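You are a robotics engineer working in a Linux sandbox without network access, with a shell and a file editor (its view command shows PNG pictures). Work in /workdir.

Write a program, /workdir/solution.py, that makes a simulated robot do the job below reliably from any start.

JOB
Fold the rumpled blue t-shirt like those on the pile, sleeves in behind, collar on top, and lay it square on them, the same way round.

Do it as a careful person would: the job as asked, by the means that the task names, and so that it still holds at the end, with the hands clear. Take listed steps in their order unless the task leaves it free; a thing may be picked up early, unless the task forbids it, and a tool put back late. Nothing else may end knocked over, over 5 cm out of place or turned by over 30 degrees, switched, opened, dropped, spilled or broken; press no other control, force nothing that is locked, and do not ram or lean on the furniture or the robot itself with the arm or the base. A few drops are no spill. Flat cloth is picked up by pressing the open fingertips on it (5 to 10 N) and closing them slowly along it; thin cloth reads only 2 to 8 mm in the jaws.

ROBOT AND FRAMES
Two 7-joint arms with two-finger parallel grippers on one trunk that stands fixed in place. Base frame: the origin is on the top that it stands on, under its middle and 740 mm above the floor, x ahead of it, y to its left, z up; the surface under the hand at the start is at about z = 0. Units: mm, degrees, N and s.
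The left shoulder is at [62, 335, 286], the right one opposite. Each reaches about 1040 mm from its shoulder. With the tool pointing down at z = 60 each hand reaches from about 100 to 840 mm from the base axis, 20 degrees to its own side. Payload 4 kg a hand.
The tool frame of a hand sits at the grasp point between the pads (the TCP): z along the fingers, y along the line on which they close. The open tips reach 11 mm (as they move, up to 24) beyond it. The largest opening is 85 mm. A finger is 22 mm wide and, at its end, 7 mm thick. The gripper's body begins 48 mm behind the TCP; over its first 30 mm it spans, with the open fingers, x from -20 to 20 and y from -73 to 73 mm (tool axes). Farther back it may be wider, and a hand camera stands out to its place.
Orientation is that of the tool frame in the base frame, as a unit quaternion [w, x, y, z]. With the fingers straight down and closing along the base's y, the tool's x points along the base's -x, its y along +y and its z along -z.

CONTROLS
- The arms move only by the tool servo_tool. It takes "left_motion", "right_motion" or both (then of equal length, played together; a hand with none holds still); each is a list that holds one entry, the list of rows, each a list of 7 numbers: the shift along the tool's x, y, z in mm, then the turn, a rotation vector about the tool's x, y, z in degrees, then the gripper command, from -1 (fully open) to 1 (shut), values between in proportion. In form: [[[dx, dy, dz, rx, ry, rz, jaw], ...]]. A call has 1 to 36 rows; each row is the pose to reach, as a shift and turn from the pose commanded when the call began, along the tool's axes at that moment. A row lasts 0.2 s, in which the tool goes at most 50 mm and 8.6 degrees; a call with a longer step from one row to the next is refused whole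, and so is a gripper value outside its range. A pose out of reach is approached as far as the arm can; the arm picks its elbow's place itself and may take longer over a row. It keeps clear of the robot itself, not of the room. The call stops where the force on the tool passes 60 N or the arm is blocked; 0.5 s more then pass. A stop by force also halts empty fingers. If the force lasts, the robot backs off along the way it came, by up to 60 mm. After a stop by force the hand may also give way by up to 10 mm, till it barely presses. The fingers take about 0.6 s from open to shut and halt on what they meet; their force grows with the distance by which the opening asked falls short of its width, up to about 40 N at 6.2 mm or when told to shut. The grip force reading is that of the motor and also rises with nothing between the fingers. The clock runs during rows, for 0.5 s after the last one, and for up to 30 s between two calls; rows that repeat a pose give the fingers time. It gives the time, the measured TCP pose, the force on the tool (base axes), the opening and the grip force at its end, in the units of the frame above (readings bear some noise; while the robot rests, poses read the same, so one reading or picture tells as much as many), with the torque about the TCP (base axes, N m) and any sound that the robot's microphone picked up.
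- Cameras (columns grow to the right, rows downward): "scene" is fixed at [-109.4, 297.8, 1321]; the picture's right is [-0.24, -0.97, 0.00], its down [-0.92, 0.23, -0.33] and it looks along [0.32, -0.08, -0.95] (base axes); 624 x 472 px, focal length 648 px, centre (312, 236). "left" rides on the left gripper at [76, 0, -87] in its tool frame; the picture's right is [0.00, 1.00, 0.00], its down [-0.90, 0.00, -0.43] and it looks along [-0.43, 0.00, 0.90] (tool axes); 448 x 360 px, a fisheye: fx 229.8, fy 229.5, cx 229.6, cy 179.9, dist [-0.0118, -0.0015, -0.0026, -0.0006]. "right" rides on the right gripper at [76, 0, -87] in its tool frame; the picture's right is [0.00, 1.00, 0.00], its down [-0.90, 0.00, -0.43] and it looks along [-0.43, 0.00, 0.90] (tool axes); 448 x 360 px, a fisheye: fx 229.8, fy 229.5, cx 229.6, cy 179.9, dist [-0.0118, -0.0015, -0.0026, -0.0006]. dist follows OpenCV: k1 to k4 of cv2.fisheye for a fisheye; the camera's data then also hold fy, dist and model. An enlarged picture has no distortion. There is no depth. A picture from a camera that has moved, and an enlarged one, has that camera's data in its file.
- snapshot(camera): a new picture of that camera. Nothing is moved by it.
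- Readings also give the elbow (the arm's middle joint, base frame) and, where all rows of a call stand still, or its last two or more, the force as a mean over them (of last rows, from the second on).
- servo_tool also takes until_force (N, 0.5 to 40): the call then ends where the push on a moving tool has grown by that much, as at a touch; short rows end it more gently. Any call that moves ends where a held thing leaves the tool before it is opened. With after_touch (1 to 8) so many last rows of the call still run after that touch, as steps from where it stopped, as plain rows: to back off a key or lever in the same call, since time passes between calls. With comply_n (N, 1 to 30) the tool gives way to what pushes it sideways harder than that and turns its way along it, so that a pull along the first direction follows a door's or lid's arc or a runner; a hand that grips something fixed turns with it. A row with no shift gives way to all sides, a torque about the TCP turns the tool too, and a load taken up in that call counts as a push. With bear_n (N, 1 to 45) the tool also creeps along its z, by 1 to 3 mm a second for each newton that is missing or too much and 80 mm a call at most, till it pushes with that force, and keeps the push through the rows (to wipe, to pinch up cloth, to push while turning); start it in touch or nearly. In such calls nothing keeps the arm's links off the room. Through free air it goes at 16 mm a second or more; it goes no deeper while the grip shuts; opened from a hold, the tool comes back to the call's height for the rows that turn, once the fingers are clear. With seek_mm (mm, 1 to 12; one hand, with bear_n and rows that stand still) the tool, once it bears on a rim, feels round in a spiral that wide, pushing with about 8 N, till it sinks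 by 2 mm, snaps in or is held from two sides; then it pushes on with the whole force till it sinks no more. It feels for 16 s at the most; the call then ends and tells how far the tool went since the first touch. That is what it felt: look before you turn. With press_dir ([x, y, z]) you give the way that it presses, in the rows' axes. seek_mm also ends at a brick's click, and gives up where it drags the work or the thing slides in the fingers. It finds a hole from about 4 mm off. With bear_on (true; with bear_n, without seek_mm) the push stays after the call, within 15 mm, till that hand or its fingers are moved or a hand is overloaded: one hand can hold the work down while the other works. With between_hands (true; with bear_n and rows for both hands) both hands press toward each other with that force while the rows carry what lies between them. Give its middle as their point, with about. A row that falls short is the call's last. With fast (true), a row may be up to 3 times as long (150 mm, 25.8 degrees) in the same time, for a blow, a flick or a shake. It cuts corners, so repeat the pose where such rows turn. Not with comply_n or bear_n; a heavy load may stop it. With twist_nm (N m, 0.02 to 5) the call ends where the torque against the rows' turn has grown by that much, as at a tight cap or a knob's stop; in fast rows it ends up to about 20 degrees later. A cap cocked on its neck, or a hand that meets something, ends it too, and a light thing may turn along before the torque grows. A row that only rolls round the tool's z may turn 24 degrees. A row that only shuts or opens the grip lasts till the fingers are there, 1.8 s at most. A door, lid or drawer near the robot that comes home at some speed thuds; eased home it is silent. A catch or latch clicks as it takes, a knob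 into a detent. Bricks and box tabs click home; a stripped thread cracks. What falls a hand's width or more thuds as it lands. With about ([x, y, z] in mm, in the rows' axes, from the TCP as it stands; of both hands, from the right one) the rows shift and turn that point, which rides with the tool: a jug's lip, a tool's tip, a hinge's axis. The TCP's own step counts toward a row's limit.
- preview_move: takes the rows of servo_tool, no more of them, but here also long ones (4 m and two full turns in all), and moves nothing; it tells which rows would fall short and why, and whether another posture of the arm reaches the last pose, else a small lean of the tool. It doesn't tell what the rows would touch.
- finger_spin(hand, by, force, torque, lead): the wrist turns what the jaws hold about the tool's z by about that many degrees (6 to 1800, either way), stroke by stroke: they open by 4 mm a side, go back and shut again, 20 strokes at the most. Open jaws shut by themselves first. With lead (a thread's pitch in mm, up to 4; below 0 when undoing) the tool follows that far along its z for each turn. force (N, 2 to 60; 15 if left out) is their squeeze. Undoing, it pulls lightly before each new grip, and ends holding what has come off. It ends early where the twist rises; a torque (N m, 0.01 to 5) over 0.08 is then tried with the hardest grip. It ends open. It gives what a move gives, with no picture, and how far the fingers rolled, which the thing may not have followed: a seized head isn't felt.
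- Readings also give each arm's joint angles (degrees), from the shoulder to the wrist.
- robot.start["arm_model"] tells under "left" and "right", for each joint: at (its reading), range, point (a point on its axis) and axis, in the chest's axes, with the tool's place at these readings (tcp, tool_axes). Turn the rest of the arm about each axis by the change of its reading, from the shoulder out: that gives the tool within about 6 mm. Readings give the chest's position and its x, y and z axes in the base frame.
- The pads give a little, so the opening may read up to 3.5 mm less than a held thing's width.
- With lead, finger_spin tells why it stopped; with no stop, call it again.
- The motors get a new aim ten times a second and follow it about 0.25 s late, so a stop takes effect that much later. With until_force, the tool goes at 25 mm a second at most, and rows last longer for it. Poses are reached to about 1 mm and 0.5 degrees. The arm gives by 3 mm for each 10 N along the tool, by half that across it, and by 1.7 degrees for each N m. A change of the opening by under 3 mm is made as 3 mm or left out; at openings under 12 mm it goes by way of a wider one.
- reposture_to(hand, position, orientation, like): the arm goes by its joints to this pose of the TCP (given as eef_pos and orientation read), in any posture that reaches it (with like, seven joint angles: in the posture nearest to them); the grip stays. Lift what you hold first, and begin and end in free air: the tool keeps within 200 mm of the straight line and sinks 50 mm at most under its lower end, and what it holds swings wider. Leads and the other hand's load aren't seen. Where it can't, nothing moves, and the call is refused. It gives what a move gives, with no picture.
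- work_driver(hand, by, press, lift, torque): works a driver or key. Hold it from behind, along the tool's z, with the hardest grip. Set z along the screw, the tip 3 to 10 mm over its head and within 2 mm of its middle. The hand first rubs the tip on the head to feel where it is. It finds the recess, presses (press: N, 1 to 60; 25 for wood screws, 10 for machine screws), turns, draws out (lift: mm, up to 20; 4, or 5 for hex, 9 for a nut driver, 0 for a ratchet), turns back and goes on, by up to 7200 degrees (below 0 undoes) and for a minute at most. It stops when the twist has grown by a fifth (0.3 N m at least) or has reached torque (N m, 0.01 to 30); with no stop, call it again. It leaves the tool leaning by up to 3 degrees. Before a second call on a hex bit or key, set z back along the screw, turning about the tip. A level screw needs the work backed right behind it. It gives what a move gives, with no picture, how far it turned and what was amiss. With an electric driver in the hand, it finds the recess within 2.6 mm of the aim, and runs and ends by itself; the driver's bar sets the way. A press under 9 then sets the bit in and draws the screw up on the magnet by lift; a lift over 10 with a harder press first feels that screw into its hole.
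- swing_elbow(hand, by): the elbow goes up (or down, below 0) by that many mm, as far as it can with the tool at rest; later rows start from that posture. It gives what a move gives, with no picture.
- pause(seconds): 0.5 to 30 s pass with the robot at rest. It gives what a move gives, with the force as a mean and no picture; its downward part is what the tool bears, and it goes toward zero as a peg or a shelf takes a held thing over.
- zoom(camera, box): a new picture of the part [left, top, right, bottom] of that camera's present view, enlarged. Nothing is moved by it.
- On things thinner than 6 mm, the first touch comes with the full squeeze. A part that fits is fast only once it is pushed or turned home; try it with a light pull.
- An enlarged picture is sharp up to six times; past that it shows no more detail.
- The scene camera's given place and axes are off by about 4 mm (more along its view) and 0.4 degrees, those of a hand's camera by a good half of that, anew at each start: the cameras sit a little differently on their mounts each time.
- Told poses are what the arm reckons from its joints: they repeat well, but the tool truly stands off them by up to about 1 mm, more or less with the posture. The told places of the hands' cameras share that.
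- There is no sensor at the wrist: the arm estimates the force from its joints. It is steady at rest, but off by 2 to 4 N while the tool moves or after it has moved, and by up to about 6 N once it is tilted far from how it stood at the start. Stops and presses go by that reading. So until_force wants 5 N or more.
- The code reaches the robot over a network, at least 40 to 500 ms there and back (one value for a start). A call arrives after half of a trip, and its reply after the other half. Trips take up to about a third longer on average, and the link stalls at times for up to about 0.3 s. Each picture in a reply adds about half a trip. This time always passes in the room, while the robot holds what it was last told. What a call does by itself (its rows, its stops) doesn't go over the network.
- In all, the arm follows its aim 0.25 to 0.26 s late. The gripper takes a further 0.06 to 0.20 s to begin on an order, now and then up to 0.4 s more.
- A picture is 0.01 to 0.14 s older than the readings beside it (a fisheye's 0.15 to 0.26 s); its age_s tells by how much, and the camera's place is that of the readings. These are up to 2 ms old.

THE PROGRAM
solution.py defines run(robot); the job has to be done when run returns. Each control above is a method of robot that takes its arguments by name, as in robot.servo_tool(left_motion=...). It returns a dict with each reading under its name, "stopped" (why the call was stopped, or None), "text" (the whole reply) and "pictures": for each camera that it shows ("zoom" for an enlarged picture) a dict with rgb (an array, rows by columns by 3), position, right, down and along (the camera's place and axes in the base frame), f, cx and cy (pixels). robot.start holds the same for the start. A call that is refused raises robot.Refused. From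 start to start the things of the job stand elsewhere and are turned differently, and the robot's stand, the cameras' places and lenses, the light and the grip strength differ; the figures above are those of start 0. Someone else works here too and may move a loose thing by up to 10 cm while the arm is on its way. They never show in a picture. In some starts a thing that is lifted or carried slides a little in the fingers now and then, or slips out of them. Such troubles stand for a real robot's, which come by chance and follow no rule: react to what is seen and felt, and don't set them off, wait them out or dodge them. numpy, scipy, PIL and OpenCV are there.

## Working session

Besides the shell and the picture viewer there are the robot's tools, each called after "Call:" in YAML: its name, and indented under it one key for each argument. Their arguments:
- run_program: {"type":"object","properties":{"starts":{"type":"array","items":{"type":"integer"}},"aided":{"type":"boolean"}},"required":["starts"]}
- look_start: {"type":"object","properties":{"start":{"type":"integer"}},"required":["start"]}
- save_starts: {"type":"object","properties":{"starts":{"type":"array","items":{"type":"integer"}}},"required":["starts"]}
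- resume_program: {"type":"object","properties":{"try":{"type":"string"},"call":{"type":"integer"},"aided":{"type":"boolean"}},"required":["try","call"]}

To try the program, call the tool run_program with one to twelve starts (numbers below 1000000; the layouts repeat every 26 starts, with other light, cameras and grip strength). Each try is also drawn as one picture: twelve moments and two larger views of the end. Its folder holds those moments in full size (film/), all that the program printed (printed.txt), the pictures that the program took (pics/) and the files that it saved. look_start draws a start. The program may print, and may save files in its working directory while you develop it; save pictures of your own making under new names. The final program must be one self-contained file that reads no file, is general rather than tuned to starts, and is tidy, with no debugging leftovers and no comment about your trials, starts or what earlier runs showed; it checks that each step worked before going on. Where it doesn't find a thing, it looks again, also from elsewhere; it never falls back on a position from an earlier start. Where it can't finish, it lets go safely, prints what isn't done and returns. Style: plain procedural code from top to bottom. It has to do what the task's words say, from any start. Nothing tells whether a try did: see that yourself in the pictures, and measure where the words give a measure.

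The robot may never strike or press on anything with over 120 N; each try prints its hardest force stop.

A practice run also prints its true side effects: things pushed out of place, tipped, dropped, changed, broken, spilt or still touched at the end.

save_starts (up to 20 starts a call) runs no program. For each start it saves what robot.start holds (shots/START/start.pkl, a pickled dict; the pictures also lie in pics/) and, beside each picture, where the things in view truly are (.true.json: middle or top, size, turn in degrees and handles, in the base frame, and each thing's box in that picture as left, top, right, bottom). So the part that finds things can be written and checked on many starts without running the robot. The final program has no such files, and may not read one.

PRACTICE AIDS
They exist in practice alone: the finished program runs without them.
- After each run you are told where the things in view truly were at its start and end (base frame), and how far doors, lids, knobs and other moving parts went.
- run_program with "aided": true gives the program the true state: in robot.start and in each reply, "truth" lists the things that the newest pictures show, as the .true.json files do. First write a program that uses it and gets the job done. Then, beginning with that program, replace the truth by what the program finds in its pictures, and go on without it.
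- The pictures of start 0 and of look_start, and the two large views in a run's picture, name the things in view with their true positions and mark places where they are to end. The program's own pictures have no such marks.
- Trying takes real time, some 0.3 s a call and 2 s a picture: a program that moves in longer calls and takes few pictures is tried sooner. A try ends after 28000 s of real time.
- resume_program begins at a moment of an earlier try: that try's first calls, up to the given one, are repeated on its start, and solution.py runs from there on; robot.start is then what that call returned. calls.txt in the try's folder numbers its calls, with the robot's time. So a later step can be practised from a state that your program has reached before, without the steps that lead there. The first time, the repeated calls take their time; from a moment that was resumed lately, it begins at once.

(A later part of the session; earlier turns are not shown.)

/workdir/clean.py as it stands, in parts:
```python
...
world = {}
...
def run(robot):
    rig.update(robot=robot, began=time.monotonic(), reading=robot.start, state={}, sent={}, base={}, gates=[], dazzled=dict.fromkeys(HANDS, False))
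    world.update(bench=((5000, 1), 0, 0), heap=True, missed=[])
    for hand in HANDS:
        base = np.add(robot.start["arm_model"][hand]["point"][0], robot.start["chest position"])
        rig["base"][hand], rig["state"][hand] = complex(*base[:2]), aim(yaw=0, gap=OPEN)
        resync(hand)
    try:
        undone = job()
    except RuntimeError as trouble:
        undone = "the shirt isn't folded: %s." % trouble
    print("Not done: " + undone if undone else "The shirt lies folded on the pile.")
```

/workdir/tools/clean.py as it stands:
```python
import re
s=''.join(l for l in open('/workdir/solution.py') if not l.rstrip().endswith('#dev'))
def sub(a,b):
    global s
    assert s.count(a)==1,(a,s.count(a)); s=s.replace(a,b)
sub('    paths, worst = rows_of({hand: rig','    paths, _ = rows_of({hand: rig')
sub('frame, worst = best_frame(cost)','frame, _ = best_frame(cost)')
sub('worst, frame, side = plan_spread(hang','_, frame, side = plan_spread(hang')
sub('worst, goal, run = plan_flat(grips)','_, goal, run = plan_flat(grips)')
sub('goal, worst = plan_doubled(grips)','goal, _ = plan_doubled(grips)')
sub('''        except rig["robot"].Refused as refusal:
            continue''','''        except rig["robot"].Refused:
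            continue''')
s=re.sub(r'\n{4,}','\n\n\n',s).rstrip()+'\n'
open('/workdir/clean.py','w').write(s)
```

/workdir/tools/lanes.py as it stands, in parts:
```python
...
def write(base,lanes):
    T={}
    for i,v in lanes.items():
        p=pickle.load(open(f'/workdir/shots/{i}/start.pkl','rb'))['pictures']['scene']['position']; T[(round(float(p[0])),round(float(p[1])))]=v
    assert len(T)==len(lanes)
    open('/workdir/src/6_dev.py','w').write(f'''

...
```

```bash
cd /workdir && diff <(grep -v '^\s*$' src_021_dev.py) <(grep -v '^\s*$' clean_before_tidy.py) | grep -v '^[0-9]' | cut -c1-200 | head -170
```

```text
< import traceback  #dev
< V = {}  #dev
< def log(*a):  #dev
<     with open("log.txt", "a") as f: print(*a, file=f)  #dev
< def ri(a):  #dev
<     a = np.asarray(a)  #dev
<     if np.iscomplexobj(a): a = np.stack([a.real, a.imag], -1)  #dev
<     return str(np.round(a).astype(int).tolist()).replace(" ", "")  #dev
< def fr(f):  #dev
<     return f"{ri(f[0])}@{bearing(f[1]):.1f}"  #dev
<     cap("all")  #dev
<     r = rig["reading"]; rig["n"] = rig.get("n", 0) + 1  #dev
<     log(" ", rig["n"], "t", r["t"], "real %.0f" % (time.time() - rig["t0"]), r.get("stopped") or "", *[f"{h[0]}{ri(r[h + '_eef_pos'])} f{ri(r[h + '_contact_force'])} o{r[h + '_opening']} J{ri(r[h + 
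<     if np.argmin(costs) or min(costs) > 100: log("   turns", ri(costs))  #dev
<         log("REFUSED", refusal)  #dev
<             if "bear_n" not in options: log("   OFF", hand, ri(true_position - position), round(np.degrees((true_rotation.inv() * rotation).magnitude()), 1), [l[:200] for l in rig["reading"]["text"]
<     paths, worst = rows_of({hand: rig["state"][hand] for hand in HANDS if any(hand in one[0] for one in legs)}, legs)
<     if worst > 5: log("   steered %.0f" % worst, [ri(p[np.argmax(np.hypot(*p[:, 5:].T)), 5:]) for p in paths.values()])  #dev
---
>     paths, _ = rows_of({hand: rig["state"][hand] for hand in HANDS if any(hand in one[0] for one in legs)}, legs)
<     if np.argmin(cost) or cost.min() > 60: log("   make way", ri(cost))  #dev
<         except rig["robot"].Refused as refusal:
<             log("REFUSED", refusal)  #dev
---
>         except rig["robot"].Refused:
<         log("MISSED", [rig["reading"][hand + "_opening"] for hand in points])  #dev
<         rig["n"] += 1; log(" ", rig["n"], "snap", hand)  #dev
<         if hand == "scene": return  #dev
<     log("pile", fr((centre, way)), "miss %.1f %.2f" % (miss[i, j], way_round[i, j]))  #dev
<         log("   sleeve", side, "%.1f hem %.1f" % (miss, hem_miss))  #dev
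<     far = abs(first[:, 0] - first[i, 0]) > 30  #dev
<     log("yoke", fr(frame), "miss %.1f next %.1f filled %.2f dip %.0f chord %.0f" % (miss[i], miss[far].min(), filled, dip[i], abs(chord[i, 0])), ri(local(frame, edges[:, i, 30])), len(printed) and r
<     log("   clear", np.round(bend.max(1), 1), body.mean())  #dev
<         log("print", fr((centre + PRINT_DOWN * way, way)), top, "%.2f" % scores.max())  #dev
<     log("ends", ri(np.where(shown, down[ends], 0)[::2]))  #dev
<         log("   past", outward, "wall %.0f" % wall, ri(reach[::3]))  #dev
<         log("table", fr(world["table"][0]), ri(world["table"][1:]), "bench", fr(world["bench"][0]), ri(world["bench"][1:]))  #dev
<             log("PILE MOVED")  #dev
<     log("heap", hand, ri(centre))  #dev
<     frame, worst = best_frame(cost)
<     log("trail", holder, fr(frame), "cost %.0f" % worst)  #dev
---
>     frame, _ = best_frame(cost)
<         log("tail top %.0f landing %.0f" % (top, landing))  #dev
<     log("taut %.0f from %.0f, grips %.0f" % (abs(spot("left") - spot("right")) - 5, span, abs(grips["left"] - grips["right"])))  #dev
<     worst, frame, side = plan_spread(hang / 2, sleeve)
<     log("spread", sleeve, fr(frame), side, "cost %.0f" % worst); V["sleeve"] = sleeve  #dev
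---
>     _, frame, side = plan_spread(hang / 2, sleeve)
<         log("tip", ri(tip), "hang %.0f" % length)  #dev
<     worst, goal, run = plan_flat(grips)
---
>     _, goal, run = plan_flat(grips)
<     log("lay flat", fr(view["yoke"]), "up" if face_up(view, view["yoke"]) else "down", ri(list(points.values())), ri(list(grips.values())), "to", fr(goal), "cost %.0f" % worst, "run", run, "left", n
<     world["laid"] = goal  #dev
<     goal, worst = plan_doubled(grips)
---
>     goal, _ = plan_doubled(grips)
<     log("length fold", fr(frame), ri(list(points.values())), ri(list(grips.values())), "to", fr(goal), "cost %.0f" % worst)  #dev
<     world["laid"] = goal  #dev
<         log("hem missed", rig["reading"][hand + "_opening"])  #dev
<     log("side fold", fr(frame), side, collar_hand, "cost %.0f" % min(costs.values()), ri(list(placed(frame, grips).values())), "to", fr(pile), ri(list(placed(pile, grips).values())))  #dev
<     photo("left"); photo("right")  #dev
<             log("PUT DOWN", attempt, trouble)  #dev
<         log("   apex")  #dev
<         log("   option", hand, end is not None and ri(end), side, ri(point), at_end, int(cost))  #dev
<     log("corner", hand, ri(point), "sleeve", sleeve, at_end)  #dev
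<     laid = world.pop("laid", None)  #dev
<     if laid: log("expected", stage, fr(laid), *[f and (ri(local(laid, f[0])), round(bearing(f[1] / laid[1]))) for f in (yoke, chest)])  #dev
<         log("lengths %.0f skew %.1f" % (length, skew), ri(sides))  #dev
<         log("waist", ri(sides), "cost %.0f" % cost)  #dev
<         log("shoulders cost %.0f" % cost, np.sign(grips["left"].imag))  #dev
<     log("off pile", hand, ri(point))  #dev
<     photo("scene")  #dev
<     log("final", chest and (ri(local(world["pile"], chest[0])), round(bearing(chest[1] / world["pile"][1]), 1)), "past %.0f sticks %.0f" % (farthest, most), "creases", chest and int(creases(view, ch
<     hand = min(HANDS, key=lambda h: abs(spot(h) - complex(*view["eye"][:2])))  #dev
<     c, r, _ = pixels(photo(hand), points, PILE_Z + 15)  #dev
<     rig["robot"].zoom(camera=hand, box=[max(0, int(c.min())), max(0, int(r.min())), min(447, int(c.max())), min(359, int(r.max()))])  #dev
<     rig["n"] += 1; log(" ", rig["n"], "zoom", hand)  #dev
< def cap(name):  #dev
<     if time.time() - rig["t0"] > V.get("cap_" + name, 1e9): raise TimeoutError("CAP")  #dev
<     log("weighed", *[{k: int(v) for k, v in world[d].items()} for d in ("spread", "sides", "doubled", "flat")])  #dev
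<             photo("scene")  #dev
<             log("TROUBLE", trouble)  #dev
<     rig.update(t0=time.time(), n=0); world.clear(); variants(robot)  #dev
<     except Exception:  #dev
<         log(traceback.format_exc()); undone = "EXC " + traceback.format_exc()[-100:]  #dev
< def variants(robot):  #dev
<     global lies_square  #dev
<     V.update({'cap_all': 5300}); log(V)  #dev
<     real = getattr(lies_square, "real", lies_square)  #dev
<     def lies_square():  #dev
<         verdict = real(); log("VERDICT", verdict)  #dev
<         return verdict  #dev
<     lies_square.real = real  #dev
```

```bash
cd /workdir && grep -n "world.get\|in world\|world.pop\|rig.get\|in rig\b\|world.setdefault" clean.py | cut -c1-170; grep -n "lru_cache\|global " clean.py
```

```text
253:                              for arm, foot in rig["base"].items()])
362:        if "out of reach" in rig["reading"]["text"]:
427:    return {hand: swing(points, goals) - bearing(goals[hand] - base) + bearing(points[hand] - base) for hand, base in rig["base"].items()}
489:    passed = [gate for gate in rig["gates"][::-1] if sum(gate.values()).real > sum(spots().values()).real - 200]
546:    on_table = world["on_table"] if "on_table" in world else abs(PLAN - 200) < 450
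973:            for busy in rig["busy"]:
1008:        if "pile" in world:
1024:            if "pile" not in world:
1026:    if "pile" not in world:
1351:    for option, cost in world["sides"].items():
1463:    if world.pop("heap", False) and len(points) * CELL ** 2 < HEAP_AREA and abs(points - points.mean()).max() < 230:
```

```bash
cd /workdir && python3 - <<'EOF'
s = open('clean.py').read()
a = '''    world.update(bench=((5000, 1), 0, 0), heap=True, missed=[])
'''
assert s.count(a) == 1
s = s.replace(a, '    world.clear()\n' + a)
open('clean.py', 'w').write(s)
EOF
python3 -m py_compile clean.py && cp clean.py solution.py && cp clean.py final_v1.py && grep -n "open(\|#dev\|log(\|pickle\|json" solution.py; tail -16 solution.py
```

```text
820:    shade, at = np.log(np.maximum(view["blue"], 0.02)), local(chest, PLAN)
                return "I was stopped and have let go of the shirt."


def run(robot):
    rig.update(robot=robot, began=time.monotonic(), reading=robot.start, state={}, sent={}, base={}, gates=[], dazzled=dict.fromkeys(HANDS, False))
    world.clear()
    world.update(bench=((5000, 1), 0, 0), heap=True, missed=[])
    for hand in HANDS:
        base = np.add(robot.start["arm_model"][hand]["point"][0], robot.start["chest position"])
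        rig["base"][hand], rig["state"][hand] = complex(*base[:2]), aim(yaw=0, gap=OPEN)
        resync(hand)
    try:
        undone = job()
    except RuntimeError as trouble:
        undone = "the shirt isn't folded: %s." % trouble
    print("Not done: " + undone if undone else "The shirt lies folded on the pile.")
```

Call:
run_program:
  starts: [104,105,106,107,108,109,110,111,112,113,114,115]
  aided: false

```text
start 104: the program ran to its end; ended at 290 s after 102 calls; force stops 0; side effects: crew shirt on the floor; picture: runs/021_start104/film.png
truly, at the start (base frame, mm): blue t-shirt middle [232.0, 141.0, 45.0], its own corners (two of the hem, then the upper outer ends) [[221.0, 144.0, 55.0], [229.0, 54.0, 1.0], [214.0, 121.0, 1.0], [356.0, 121.0, 1.0]], the middle of its top edge [269.0, 130.0, 4.0], 13% lying open
truly, at the end (base frame, mm): blue t-shirt middle [-403.0, -449.0, -691.0], its own corners (two of the hem, then the upper outer ends) [[-242.0, -427.0, -738.0], [-278.0, -597.0, -738.0], [-573.0, -730.0, -734.0], [-300.0, -316.0, -696.0]], the middle of its top edge [-267.0, -551.0, -662.0], 36% lying open
Starting again: an arm has fallen short
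Not done: I can't find the shirt.

start 105: the program ran to its end; ended at 479 s after 152 calls; force stops 0; side effects: none; picture: runs/021_start105/film.png
truly, at the start (base frame, mm): blue t-shirt middle [164.0, -104.0, 45.0], its own corners (two of the hem, then the upper outer ends) [[157.0, -114.0, 55.0], [246.0, -130.0, 1.0], [178.0, -126.0, 1.0], [216.0, 11.0, 1.0]], the middle of its top edge [184.0, -71.0, 4.0], 13% lying open; folded blue t-shirt middle [498.0, -450.0, 29.0], turned -28.0 degrees; folded blue t-shirt middle [500.0, -436.0, 9.0], turned -30.0 degrees
truly, at the end (base frame, mm): blue t-shirt middle [489.0, -461.0, 53.0], its own corners (two of the hem, then the upper outer ends) [[487.0, -315.0, 52.0], [534.0, -368.0, 53.0], [531.0, -414.0, 40.0], [514.0, -409.0, 65.0]], the middle of its top edge [599.0, -315.0, 41.0], 29% lying open; blank steel bracket middle [516.0, 587.0, 168.0], turned 147.0 degrees; sanding stone middle [622.0, 438.0, 177.0], turned 140.0 degrees; folded blue t-shirt middle [498.0, -450.0, 29.0], turned -28.0 degrees; cardboard sheet middle [624.0, 680.0, 162.0], turned 135.0 degrees; felt dauber middle [693.0, 608.0, 201.0], turned 135.0 degrees; folded blue t-shirt middle [500.0, -437.0, 9.0], turned -30.0 degrees
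Starting again: the left hand has lost the shirt
The shirt lies folded on the pile.

start 106: the program ran to its end; ended at 230 s after 70 calls; force stops 0; side effects: none; picture: runs/021_start106/film.png
truly, at the start (base frame, mm): blue t-shirt middle [332.0, -387.0, 45.0], its own corners (two of the hem, then the upper outer ends) [[344.0, -389.0, 55.0], [320.0, -302.0, 2.0], [347.0, -365.0, 1.0], [207.0, -390.0, 1.0]], the middle of its top edge [294.0, -384.0, 4.0], 13% lying open; folded blue t-shirt middle [383.0, 169.0, 29.0], turned 104.0 degrees; folded blue t-shirt middle [371.0, 158.0, 9.0], turned 101.0 degrees
truly, at the end (base frame, mm): blue t-shirt middle [390.0, 172.0, 52.0], its own corners (two of the hem, then the upper outer ends) [[255.0, 129.0, 41.0], [223.0, 200.0, 41.0], [353.0, 137.0, 54.0], [360.0, 172.0, 40.0]], the middle of its top edge [214.0, 128.0, 47.0], 29% lying open; folded blue t-shirt middle [383.0, 169.0, 29.0], turned 104.0 degrees; folded blue t-shirt middle [371.0, 158.0, 9.0], turned 101.0 degrees
The shirt lies folded on the pile.

start 107: the program ran to its end; ended at 719 s after 219 calls; force stops 0; side effects: none; picture: runs/021_start107/film.png
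truly, at the start (base frame, mm): blue t-shirt middle [169.0, 120.0, 45.0], its own corners (two of the hem, then the upper outer ends) [[158.0, 124.0, 55.0], [166.0, 34.0, 2.0], [151.0, 100.0, 1.0], [293.0, 100.0, 1.0]], the middle of its top edge [206.0, 109.0, 4.0], 13% lying open
truly, at the end (base frame, mm): blue t-shirt middle [-202.0, -140.0, 51.0], its own corners (two of the hem, then the upper outer ends) [[-67.0, -237.0, 42.0], [-142.0, -268.0, 41.0], [-168.0, -178.0, 40.0], [-198.0, -198.0, 61.0]], the middle of its top edge [-94.0, -281.0, 41.0], 29% lying open; sanding stone middle [650.0, -340.0, 177.0], turned 50.0 degrees
The shirt doesn't lie neatly; folding it again.
The shirt doesn't lie neatly; folding it again.
The shirt lies folded on the pile.

start 108: the program ran to its end; ended at 467 s after 155 calls; force stops 0; side effects: none; picture: runs/021_start108/film.png
truly, at the start (base frame, mm): blue t-shirt middle [402.0, -306.0, 45.0], its own corners (two of the hem, then the upper outer ends) [[414.0, -307.0, 55.0], [384.0, -221.0, 2.0], [415.0, -282.0, 1.0], [277.0, -317.0, 1.0]], the middle of its top edge [364.0, -304.0, 4.0], 13% lying open; folded blue t-shirt middle [377.0, 154.0, 29.0], turned 95.0 degrees; folded blue t-shirt middle [362.0, 145.0, 9.0], turned 92.0 degrees
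truly, at the end (base frame, mm): blue t-shirt middle [382.0, 144.0, 55.0], its own corners (two of the hem, then the upper outer ends) [[239.0, 86.0, 44.0], [268.0, 180.0, 41.0], [347.0, 134.0, 40.0], [335.0, 179.0, 60.0]], the middle of its top edge [213.0, 158.0, 41.0], 26% lying open; folded blue t-shirt middle [377.0, 154.0, 29.0], turned 95.0 degrees; folded blue t-shirt middle [362.0, 145.0, 9.0], turned 92.0 degrees
The shirt lies folded on the pile.

start 109: the program ran to its end; ended at 214 s after 74 calls; force stops 0; side effects: none; picture: runs/021_start109/film.png
truly, at the start (base frame, mm): blue t-shirt middle [205.0, -102.0, 45.0], its own corners (two of the hem, then the upper outer ends) [[193.0, -103.0, 55.0], [241.0, -180.0, 2.0], [198.0, -127.0, 1.0], [325.0, -64.0, 1.0]], the middle of its top edge [243.0, -95.0, 4.0], 13% lying open; sanding stone middle [850.0, -30.0, 177.0], turned 95.0 degrees
truly, at the end (base frame, mm): blue t-shirt middle [157.0, -627.0, 54.0], its own corners (two of the hem, then the upper outer ends) [[274.0, -576.0, 41.0], [294.0, -691.0, 51.0], [251.0, -634.0, 40.0], [205.0, -661.0, 53.0]], the middle of its top edge [338.0, -613.0, 41.0], 29% lying open; folded blue t-shirt middle [152.0, -617.0, 29.0], turned -90.0 degrees; folded blue t-shirt middle [169.0, -613.0, 9.0], turned -92.0 degrees
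The shirt lies folded on the pile.

start 110: the program ran to its end; ended at 417 s after 132 calls; force stops 0; side effects: none; picture: runs/021_start110/film.png
truly, at the start (base frame, mm): blue t-shirt middle [136.0, -112.0, 45.0], its own corners (two of the hem, then the upper outer ends) [[129.0, -122.0, 55.0], [218.0, -139.0, 1.0], [150.0, -135.0, 1.0], [190.0, 2.0, 1.0]], the middle of its top edge [156.0, -79.0, 4.0], 13% lying open; folded blue t-shirt middle [441.0, -369.0, 29.0], turned -33.0 degrees; folded blue t-shirt middle [441.0, -350.0, 9.0], turned -35.0 degrees
truly, at the end (base frame, mm): blue t-shirt middle [446.0, -368.0, 51.0], its own corners (two of the hem, then the upper outer ends) [[480.0, -244.0, 41.0], [561.0, -269.0, 41.0], [471.0, -319.0, 40.0], [487.0, -354.0, 49.0]], the middle of its top edge [556.0, -217.0, 39.0], 29% lying open; blank steel bracket middle [445.0, 587.0, 168.0], turned 147.0 degrees; sanding stone middle [552.0, 438.0, 177.0], turned 140.0 degrees; felt dauber middle [622.0, 608.0, 201.0], turned 135.0 degrees; cardboard sheet middle [553.0, 680.0, 162.0], turned 135.0 degrees; folded blue t-shirt middle [441.0, -369.0, 29.0], turned -33.0 degrees; folded blue t-shirt middle [441.0, -350.0, 9.0], turned -36.0 degrees; layout dye pad middle [700.0, 530.0, 176.0], turned -165.0 degrees
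The shirt doesn't lie neatly; folding it again.
The shirt lies folded on the pile.

start 111: the program ran to its end; ended at 228 s after 70 calls; force stops 0; side effects: none; picture: runs/021_start111/film.png
truly, at the start (base frame, mm): blue t-shirt middle [191.0, -79.0, 45.0], its own corners (two of the hem, then the upper outer ends) [[182.0, -86.0, 55.0], [261.0, -130.0, 2.0], [197.0, -105.0, 1.0], [277.0, 13.0, 1.0]], the middle of its top edge [221.0, -54.0, 4.0], 13% lying open; folded blue t-shirt middle [493.0, -412.0, 29.0], turned -56.0 degrees; folded blue t-shirt middle [503.0, -399.0, 9.0], turned -58.0 degrees
truly, at the end (base frame, mm): blue t-shirt middle [499.0, -417.0, 51.0], its own corners (two of the hem, then the upper outer ends) [[594.0, -303.0, 41.0], [634.0, -398.0, 45.0], [550.0, -385.0, 40.0], [544.0, -423.0, 54.0]], the middle of its top edge [650.0, -311.0, 41.0], 30% lying open; blank steel bracket middle [516.0, 587.0, 168.0], turned 147.0 degrees; sanding stone middle [622.0, 438.0, 177.0], turned 140.0 degrees; folded blue t-shirt middle [493.0, -412.0, 29.0], turned -56.0 degrees; cardboard sheet middle [624.0, 680.0, 162.0], turned 135.0 degrees; felt dauber middle [693.0, 608.0, 201.0], turned 135.0 degrees; folded blue t-shirt middle [503.0, -399.0, 9.0], turned -58.0 degrees
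The shirt lies folded on the pile.

start 112: the program ran to its end; ended at 274 s after 85 calls; force stops 0; side effects: none; picture: runs/021_start112/film.png
truly, at the start (base frame, mm): blue t-shirt middle [213.0, -97.0, 45.0], its own corners (two of the hem, then the upper outer ends) [[205.0, -105.0, 55.0], [289.0, -138.0, 1.0], [223.0, -122.0, 1.0], [286.0, 6.0, 1.0]], the middle of its top edge [239.0, -68.0, 4.0], 13% lying open; folded blue t-shirt middle [462.0, -513.0, 29.0], turned -43.0 degrees; folded blue t-shirt middle [470.0, -497.0, 9.0], turned -46.0 degrees
truly, at the end (base frame, mm): blue t-shirt middle [456.0, -519.0, 52.0], its own corners (two of the hem, then the upper outer ends) [[525.0, -375.0, 51.0], [574.0, -454.0, 41.0], [491.0, -493.0, 41.0], [501.0, -510.0, 61.0]], the middle of its top edge [586.0, -402.0, 44.0], 28% lying open; sanding stone middle [622.0, 438.0, 177.0], turned 140.0 degrees; folded blue t-shirt middle [462.0, -513.0, 29.0], turned -43.0 degrees; folded blue t-shirt middle [470.0, -497.0, 9.0], turned -46.0 degrees; cardboard sheet middle [624.0, 680.0, 162.0], turned 135.0 degrees; felt dauber middle [693.0, 608.0, 201.0], turned 135.0 degrees
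The shirt lies folded on the pile.

start 113: the program ran to its end; ended at 903 s after 261 calls; force stops 0; side effects: none; picture: runs/021_start113/film.png
truly, at the start (base frame, mm): blue t-shirt middle [172.0, 158.0, 45.0], its own corners (two of the hem, then the upper outer ends) [[167.0, 169.0, 55.0], [108.0, 100.0, 2.0], [145.0, 157.0, 1.0], [245.0, 55.0, 1.0]], the middle of its top edge [190.0, 124.0, 4.0], 13% lying open
truly, at the end (base frame, mm): blue t-shirt middle [-279.0, -209.0, 52.0], its own corners (two of the hem, then the upper outer ends) [[-103.0, -233.0, 41.0], [-165.0, -283.0, 41.0], [-254.0, -278.0, 40.0], [-273.0, -247.0, 62.0]], the middle of its top edge [-146.0, -329.0, 41.0], 28% lying open; folded blue t-shirt middle [-276.0, -213.0, 29.0], turned -129.0 degrees
The shirt doesn't lie neatly; folding it again.
The shirt doesn't lie neatly; folding it again.
The shirt lies folded on the pile.

start 114: the program ran to its end; ended at 475 s after 158 calls; force stops 0; side effects: none; picture: runs/021_start114/film.png
truly, at the start (base frame, mm): blue t-shirt middle [349.0, -368.0, 45.0], its own corners (two of the hem, then the upper outer ends) [[361.0, -369.0, 55.0], [334.0, -283.0, 2.0], [362.0, -345.0, 1.0], [223.0, -375.0, 1.0]], the middle of its top edge [310.0, -365.0, 4.0], 13% lying open; folded blue t-shirt middle [379.0, 175.0, 29.0], turned 98.0 degrees; folded blue t-shirt middle [365.0, 160.0, 9.0], turned 95.0 degrees
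truly, at the end (base frame, mm): blue t-shirt middle [394.0, 172.0, 53.0], its own corners (two of the hem, then the upper outer ends) [[252.0, 114.0, 41.0], [273.0, 147.0, 48.0], [344.0, 176.0, 40.0], [347.0, 200.0, 63.0]], the middle of its top edge [209.0, 157.0, 41.0], 27% lying open; folded blue t-shirt middle [379.0, 175.0, 29.0], turned 98.0 degrees; folded blue t-shirt middle [365.0, 160.0, 9.0], turned 95.0 degrees
The shirt doesn't lie neatly; folding it again.
The shirt lies folded on the pile.

start 115: the program ran to its end; ended at 354 s after 112 calls; force stops 0; side effects: none; picture: runs/021_start115/film.png
truly, at the start (base frame, mm): blue t-shirt middle [146.0, -102.0, 45.0], its own corners (two of the hem, then the upper outer ends) [[141.0, -113.0, 55.0], [231.0, -116.0, 2.0], [163.0, -123.0, 1.0], [180.0, 19.0, 1.0]], the middle of its top edge [161.0, -67.0, 4.0], 13% lying open; folded blue t-shirt middle [471.0, -412.0, 29.0], turned -55.0 degrees; folded blue t-shirt middle [481.0, -400.0, 9.0], turned -58.0 degrees
truly, at the end (base frame, mm): blue t-shirt middle [469.0, -402.0, 51.0], its own corners (two of the hem, then the upper outer ends) [[562.0, -267.0, 41.0], [591.0, -349.0, 44.0], [530.0, -371.0, 40.0], [517.0, -396.0, 55.0]], the middle of its top edge [630.0, -314.0, 41.0], 29% lying open; blank steel bracket middle [481.0, 622.0, 168.0], turned 147.0 degrees; sanding stone middle [587.0, 474.0, 177.0], turned 140.0 degrees; folded blue t-shirt middle [472.0, -411.0, 29.0], turned -55.0 degrees; felt dauber middle [658.0, 643.0, 201.0], turned 135.0 degrees; cardboard sheet middle [588.0, 716.0, 162.0], turned 135.0 degrees; folded blue t-shirt middle [481.0, -399.0, 9.0], turned -58.0 degrees
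The shirt lies folded on the pile.
```

```bash
cd /workdir && ls runs/021_start104 runs/021_start104/film && cat runs/021_start104/calls.txt | cut -c1-220 | tail -70
```

```text
runs/021_start104:
calls.txt
film
film.png
pics
printed.txt
solution.py

runs/021_start104/film:
00_0s.png
01_21s.png
02_47s.png
03_70s.png
04_88s.png
05_108s.png
06_127s.png
07_151s.png
08_181s.png
09_215s.png
10_252s.png
11_290s.png
33 90.0 s servo_tool
34 91.8 s servo_tool
35 91.8 s snapshot
36 94.1 s servo_tool
37 94.1 s snapshot
38 96.4 s reposture_to
39 97.4 s servo_tool
40 100.8 s servo_tool
41 108.1 s servo_tool
42 109.5 s servo_tool
43 115.7 s servo_tool
44 115.8 s snapshot
45 119.6 s servo_tool
46 126.9 s servo_tool
47 130.2 s servo_tool
48 134.5 s servo_tool
49 140.0 s servo_tool
50 141.9 s servo_tool
51 144.0 s servo_tool
52 144.1 s snapshot
53 146.9 s reposture_to
54 151.4 s servo_tool
55 157.0 s servo_tool
56 159.6 s servo_tool
57 161.4 s servo_tool
58 164.6 s servo_tool
59 170.2 s servo_tool
60 172.0 s servo_tool
61 175.2 s servo_tool
62 175.2 s snapshot
63 181.1 s servo_tool
64 188.3 s servo_tool
65 191.2 s servo_tool
66 192.8 s servo_tool
67 196.1 s servo_tool
68 201.4 s servo_tool
69 203.4 s servo_tool
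70 206.6 s servo_tool
71 206.6 s snapshot
72 209.8 s reposture_to
73 214.7 s reposture_to
74 217.6 s servo_tool
75 217.6 s snapshot
76 221.4 s reposture_to
77 227.3 s servo_tool
78 234.6 s servo_tool
79 238.3 s servo_tool
80 239.5 s servo_tool
81 247.9 s servo_tool
82 248.7 s servo_tool
83 251.6 s servo_tool
84 252.3 s servo_tool
85 253.1 s servo_tool
86 256.7 s servo_tool
87 261.1 s servo_tool
88 263.0 s servo_tool
89 264.4 s servo_tool
90 266.5 s servo_tool
91 267.8 s servo_tool
92 276.1 s reposture_to
93 277.6 s servo_tool
94 277.7 s snapshot
95 280.6 s servo_tool
96 280.6 s snapshot
97 284.3 s servo_tool
98 284.3 s snapshot
99 287.1 s servo_tool
100 287.1 s snapshot
101 290.1 s servo_tool
102 290.2 s snapshot
```

View /workdir/runs/021_start104/film.png

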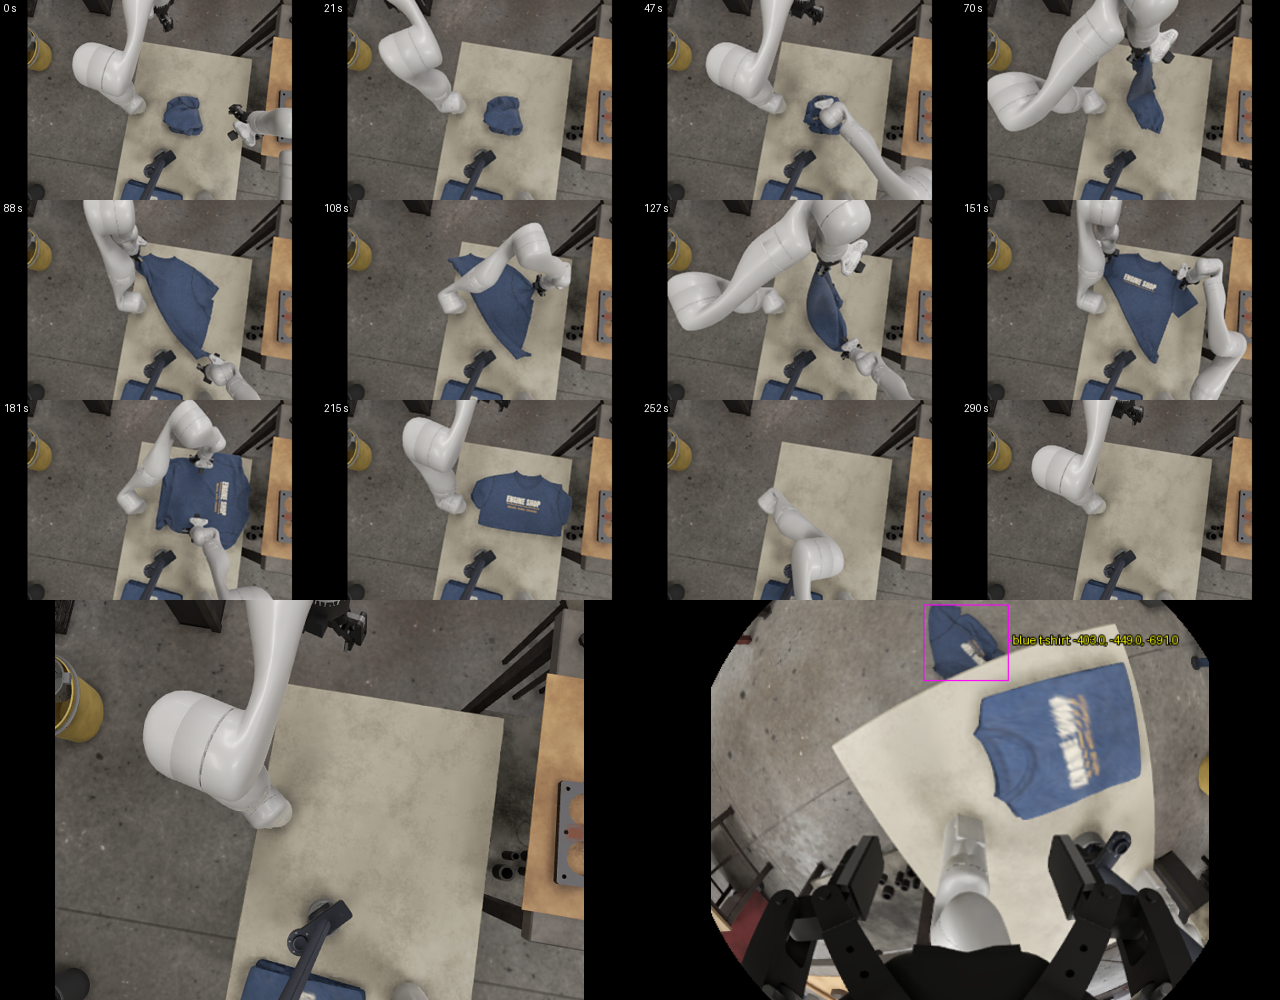

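```bash
cd /workdir && python3 - <<'EOF'
import cv2, numpy as np
ims=[]
for s in range(105,116):
    im=cv2.imread(f'runs/021_start{s}/film.png')
    r=im[600:1000,640:1280].copy()
    cv2.putText(r,str(s),(5,25),cv2.FONT_HERSHEY_SIMPLEX,0.9,(0,255,255),2)
    ims.append(r)
ims.append(np.zeros_like(ims[0]))
for k in range(2):
    part=ims[6*k:6*k+6]
    cv2.imwrite(f'/tmp/ends{k}.png',np.vstack([np.hstack(part[i:i+2]) for i in range(0,6,2)]))
EOF
ls runs/021_start108/pics | tail -5; ls runs/021_start104/pics
```

```text
176_right.png
178_right.json
178_right.png
192_left.json
192_left.png
000_left.json
000_left.png
000_right.json
000_right.png
000_scene.json
000_scene.png
006_left.json
006_left.png
007_right.json
007_right.png
009_left.json
009_left.png
010_right.json
010_right.png
013_left.json
013_left.png
014_right.json
014_right.png
016_right.json
016_right.png
018_right.json
018_right.png
021_left.json
021_left.png
029_left.json
029_left.png
036_right.json
036_right.png
047_left.json
047_left.png
050_left.json
050_left.png
060_right.json
060_right.png
071_left.json
071_left.png
084_right.json
084_right.png
096_right.json
096_right.png
101_right.json
101_right.png
124_left.json
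124_left.png
127_left.json
127_left.png
129_left.json
129_left.png
131_left.json
131_left.png
133_right.json
133_right.png
```

View /tmp/ends0.png

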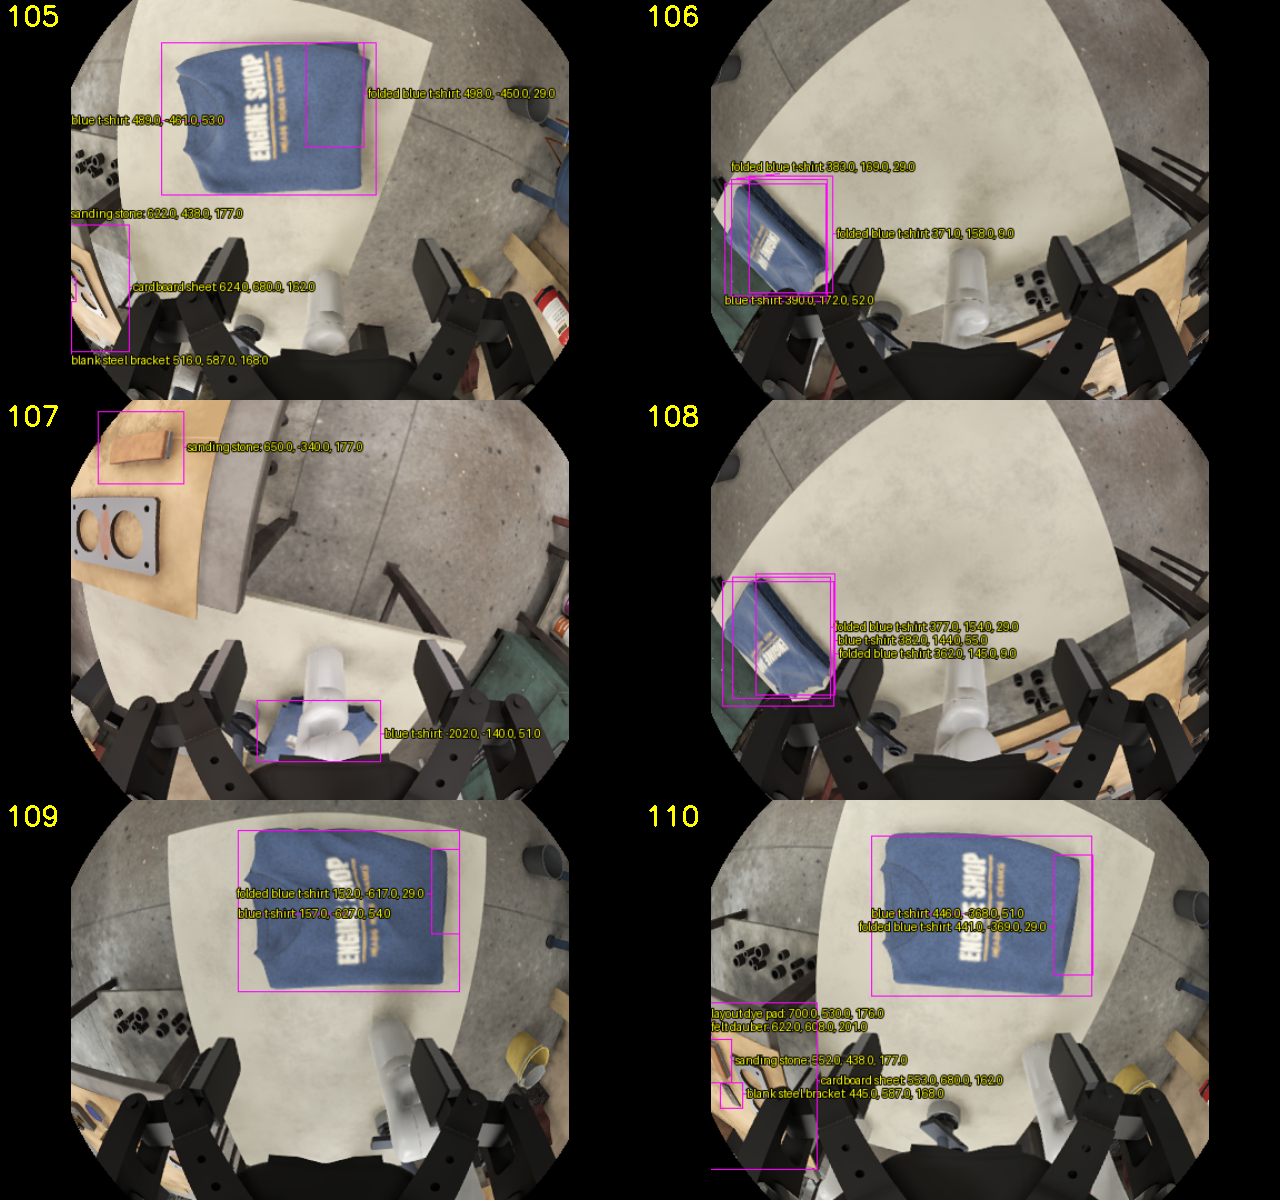

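View /tmp/ends1.png

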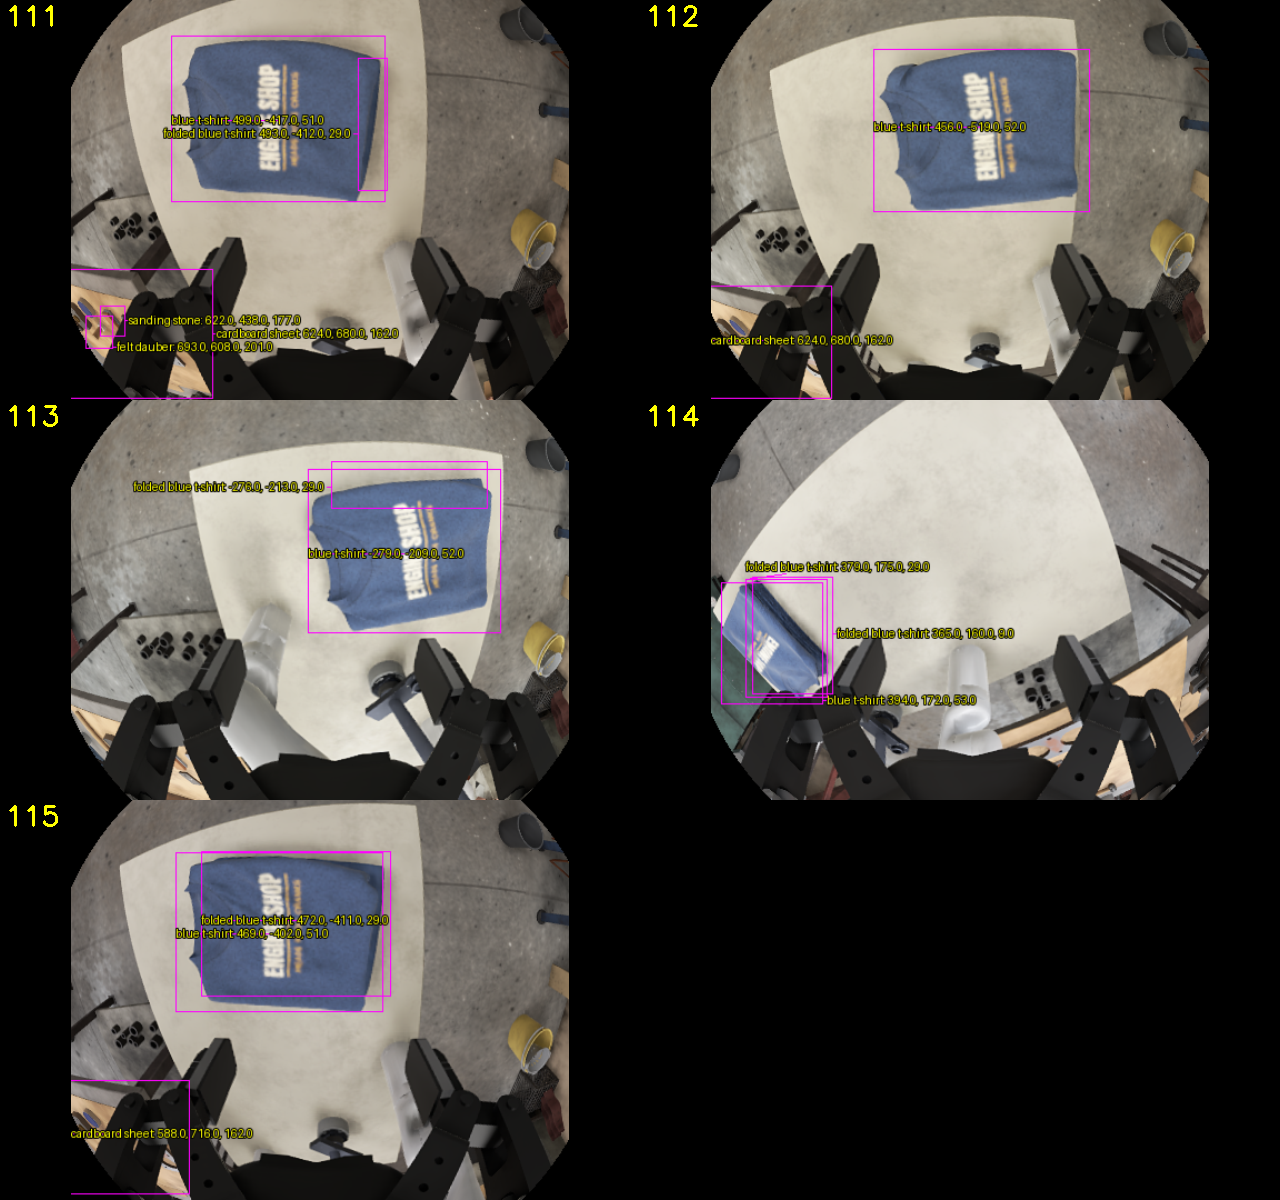

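```bash
cd /workdir && cat tools/piles.json; echo; sed -n 525,560p clean.py; ls runs/021_start107/pics | tail -8; cat runs/021_start107/pics/$(ls runs/021_start107/pics | grep json | tail -1); ls tools
```

```text
{"0": [[-219, -219], -141], "3": [[-206, -155], -143], "9": [[-273, -217], -130], "14": [[-213, -174], -125], "21": [[-189, 162], -231], "24": [[-197, 190], -209], "5": [[156, -619], -90], "15": [[249, -608], -87], "23": [[100, -583], -97]}


def opened(mask, cells):
    disc = cv2.getStructuringElement(cv2.MORPH_ELLIPSE, (cells, cells))
    return cv2.morphologyEx(mask.astype(np.uint8), cv2.MORPH_OPEN, disc) > 0


def depth_in(mask):
    """Distance from a mask's outline, in mm, positive inside."""
    inside, outside = (cv2.distanceTransform(m.astype(np.uint8), cv2.DIST_L2, 5) for m in (mask, ~mask))
    return CELL * np.where(mask, inside - 0.5, 0.5 - outside)


def glaring(picture):
    return (picture["rgb"].min(2) > 245).mean() > 0.15


def plan_view(picture, z=5):
    """A picture seen from above at height z, in colours relative to the table's."""
    column, row, seen = pixels(picture, PLAN, z)
    rgb = cv2.remap(cv2.GaussianBlur(picture["rgb"], (0, 0), 0.6), column, row, cv2.INTER_LINEAR)
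    on_table = world["on_table"] if "on_table" in world else abs(PLAN - 200) < 450
    colours = rgb[seen & on_table]
    if len(colours) < 500:
        colours = rgb[seen]
    split = cv2.threshold(colours[:, 0].copy(), 0, 255, cv2.THRESH_OTSU)[0]
    colour = rgb.astype(np.float32) / np.median(colours[colours[:, 0] > split], axis=0).astype(np.float32)
    red, green, blue = colour.transpose(2, 0, 1)
    cloth = opened(seen & ((blue - red > 0.04) & (red > 0.6) if glaring(picture) else blue - 1.25 * red > 0.08), 3)
    labels, count = ndimage.label(seen & ~cloth)
    size, by_cloth, by_edge = (np.bincount(labels[where], minlength=count + 1)
                               for where in (seen, ndimage.binary_dilation(cloth), ndimage.binary_dilation(~seen)))
    filled = cloth | (labels > 0) & ((size * CELL ** 2 < 22000) & (by_cloth > 1.8 * by_edge))[labels]
    return {"seen": seen, "cloth": filled, "print": filled & (red > 0.65), "red": red, "blue": blue, "z": z, "eye": picture["position"],
            "tan": seen & (red > 1.2 * blue) & (red > 0.55),
            "table": seen & (green > 0.7) & (abs(blue - red) < 0.11 * green) & (abs(green - red) < 0.07 * green)}
238_right.json
238_right.png
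249_right.json
249_right.png
251_right.json
251_right.png
263_left.json
263_left.png
{"position": [160.7, -23.8, 511.8], "right": [-0.7645, -0.6447, 0.0028], "down": [-0.5815, 0.6915, 0.4286], "along": [-0.2783, 0.326, -0.9034], "f": 229.8, "cx": 229.6, "cy": 179.9, "fy": 229.5, "dist": [-0.0118, -0.0015, -0.0026, -0.0006], "model": "fisheye", "age_s": 0.184}clean.py
cloth.py
dbg.py
ed.py
fake.py
feas.py
fin.py
flat.py
geo.py
hang.py
kin.py
land.py
lanes.py
lay.py
layouts.json
layouts.py
lg.sh
looks.py
mock.py
mont.py
opn.py
pack.py
piles.json
plans.py
prints.json
prints.py
prints2.py
real.py
seq.py
smooth.py
smooth2.py
spr.py
spr2.py
surv.py
tails.py
yk.py
yk2.py
```

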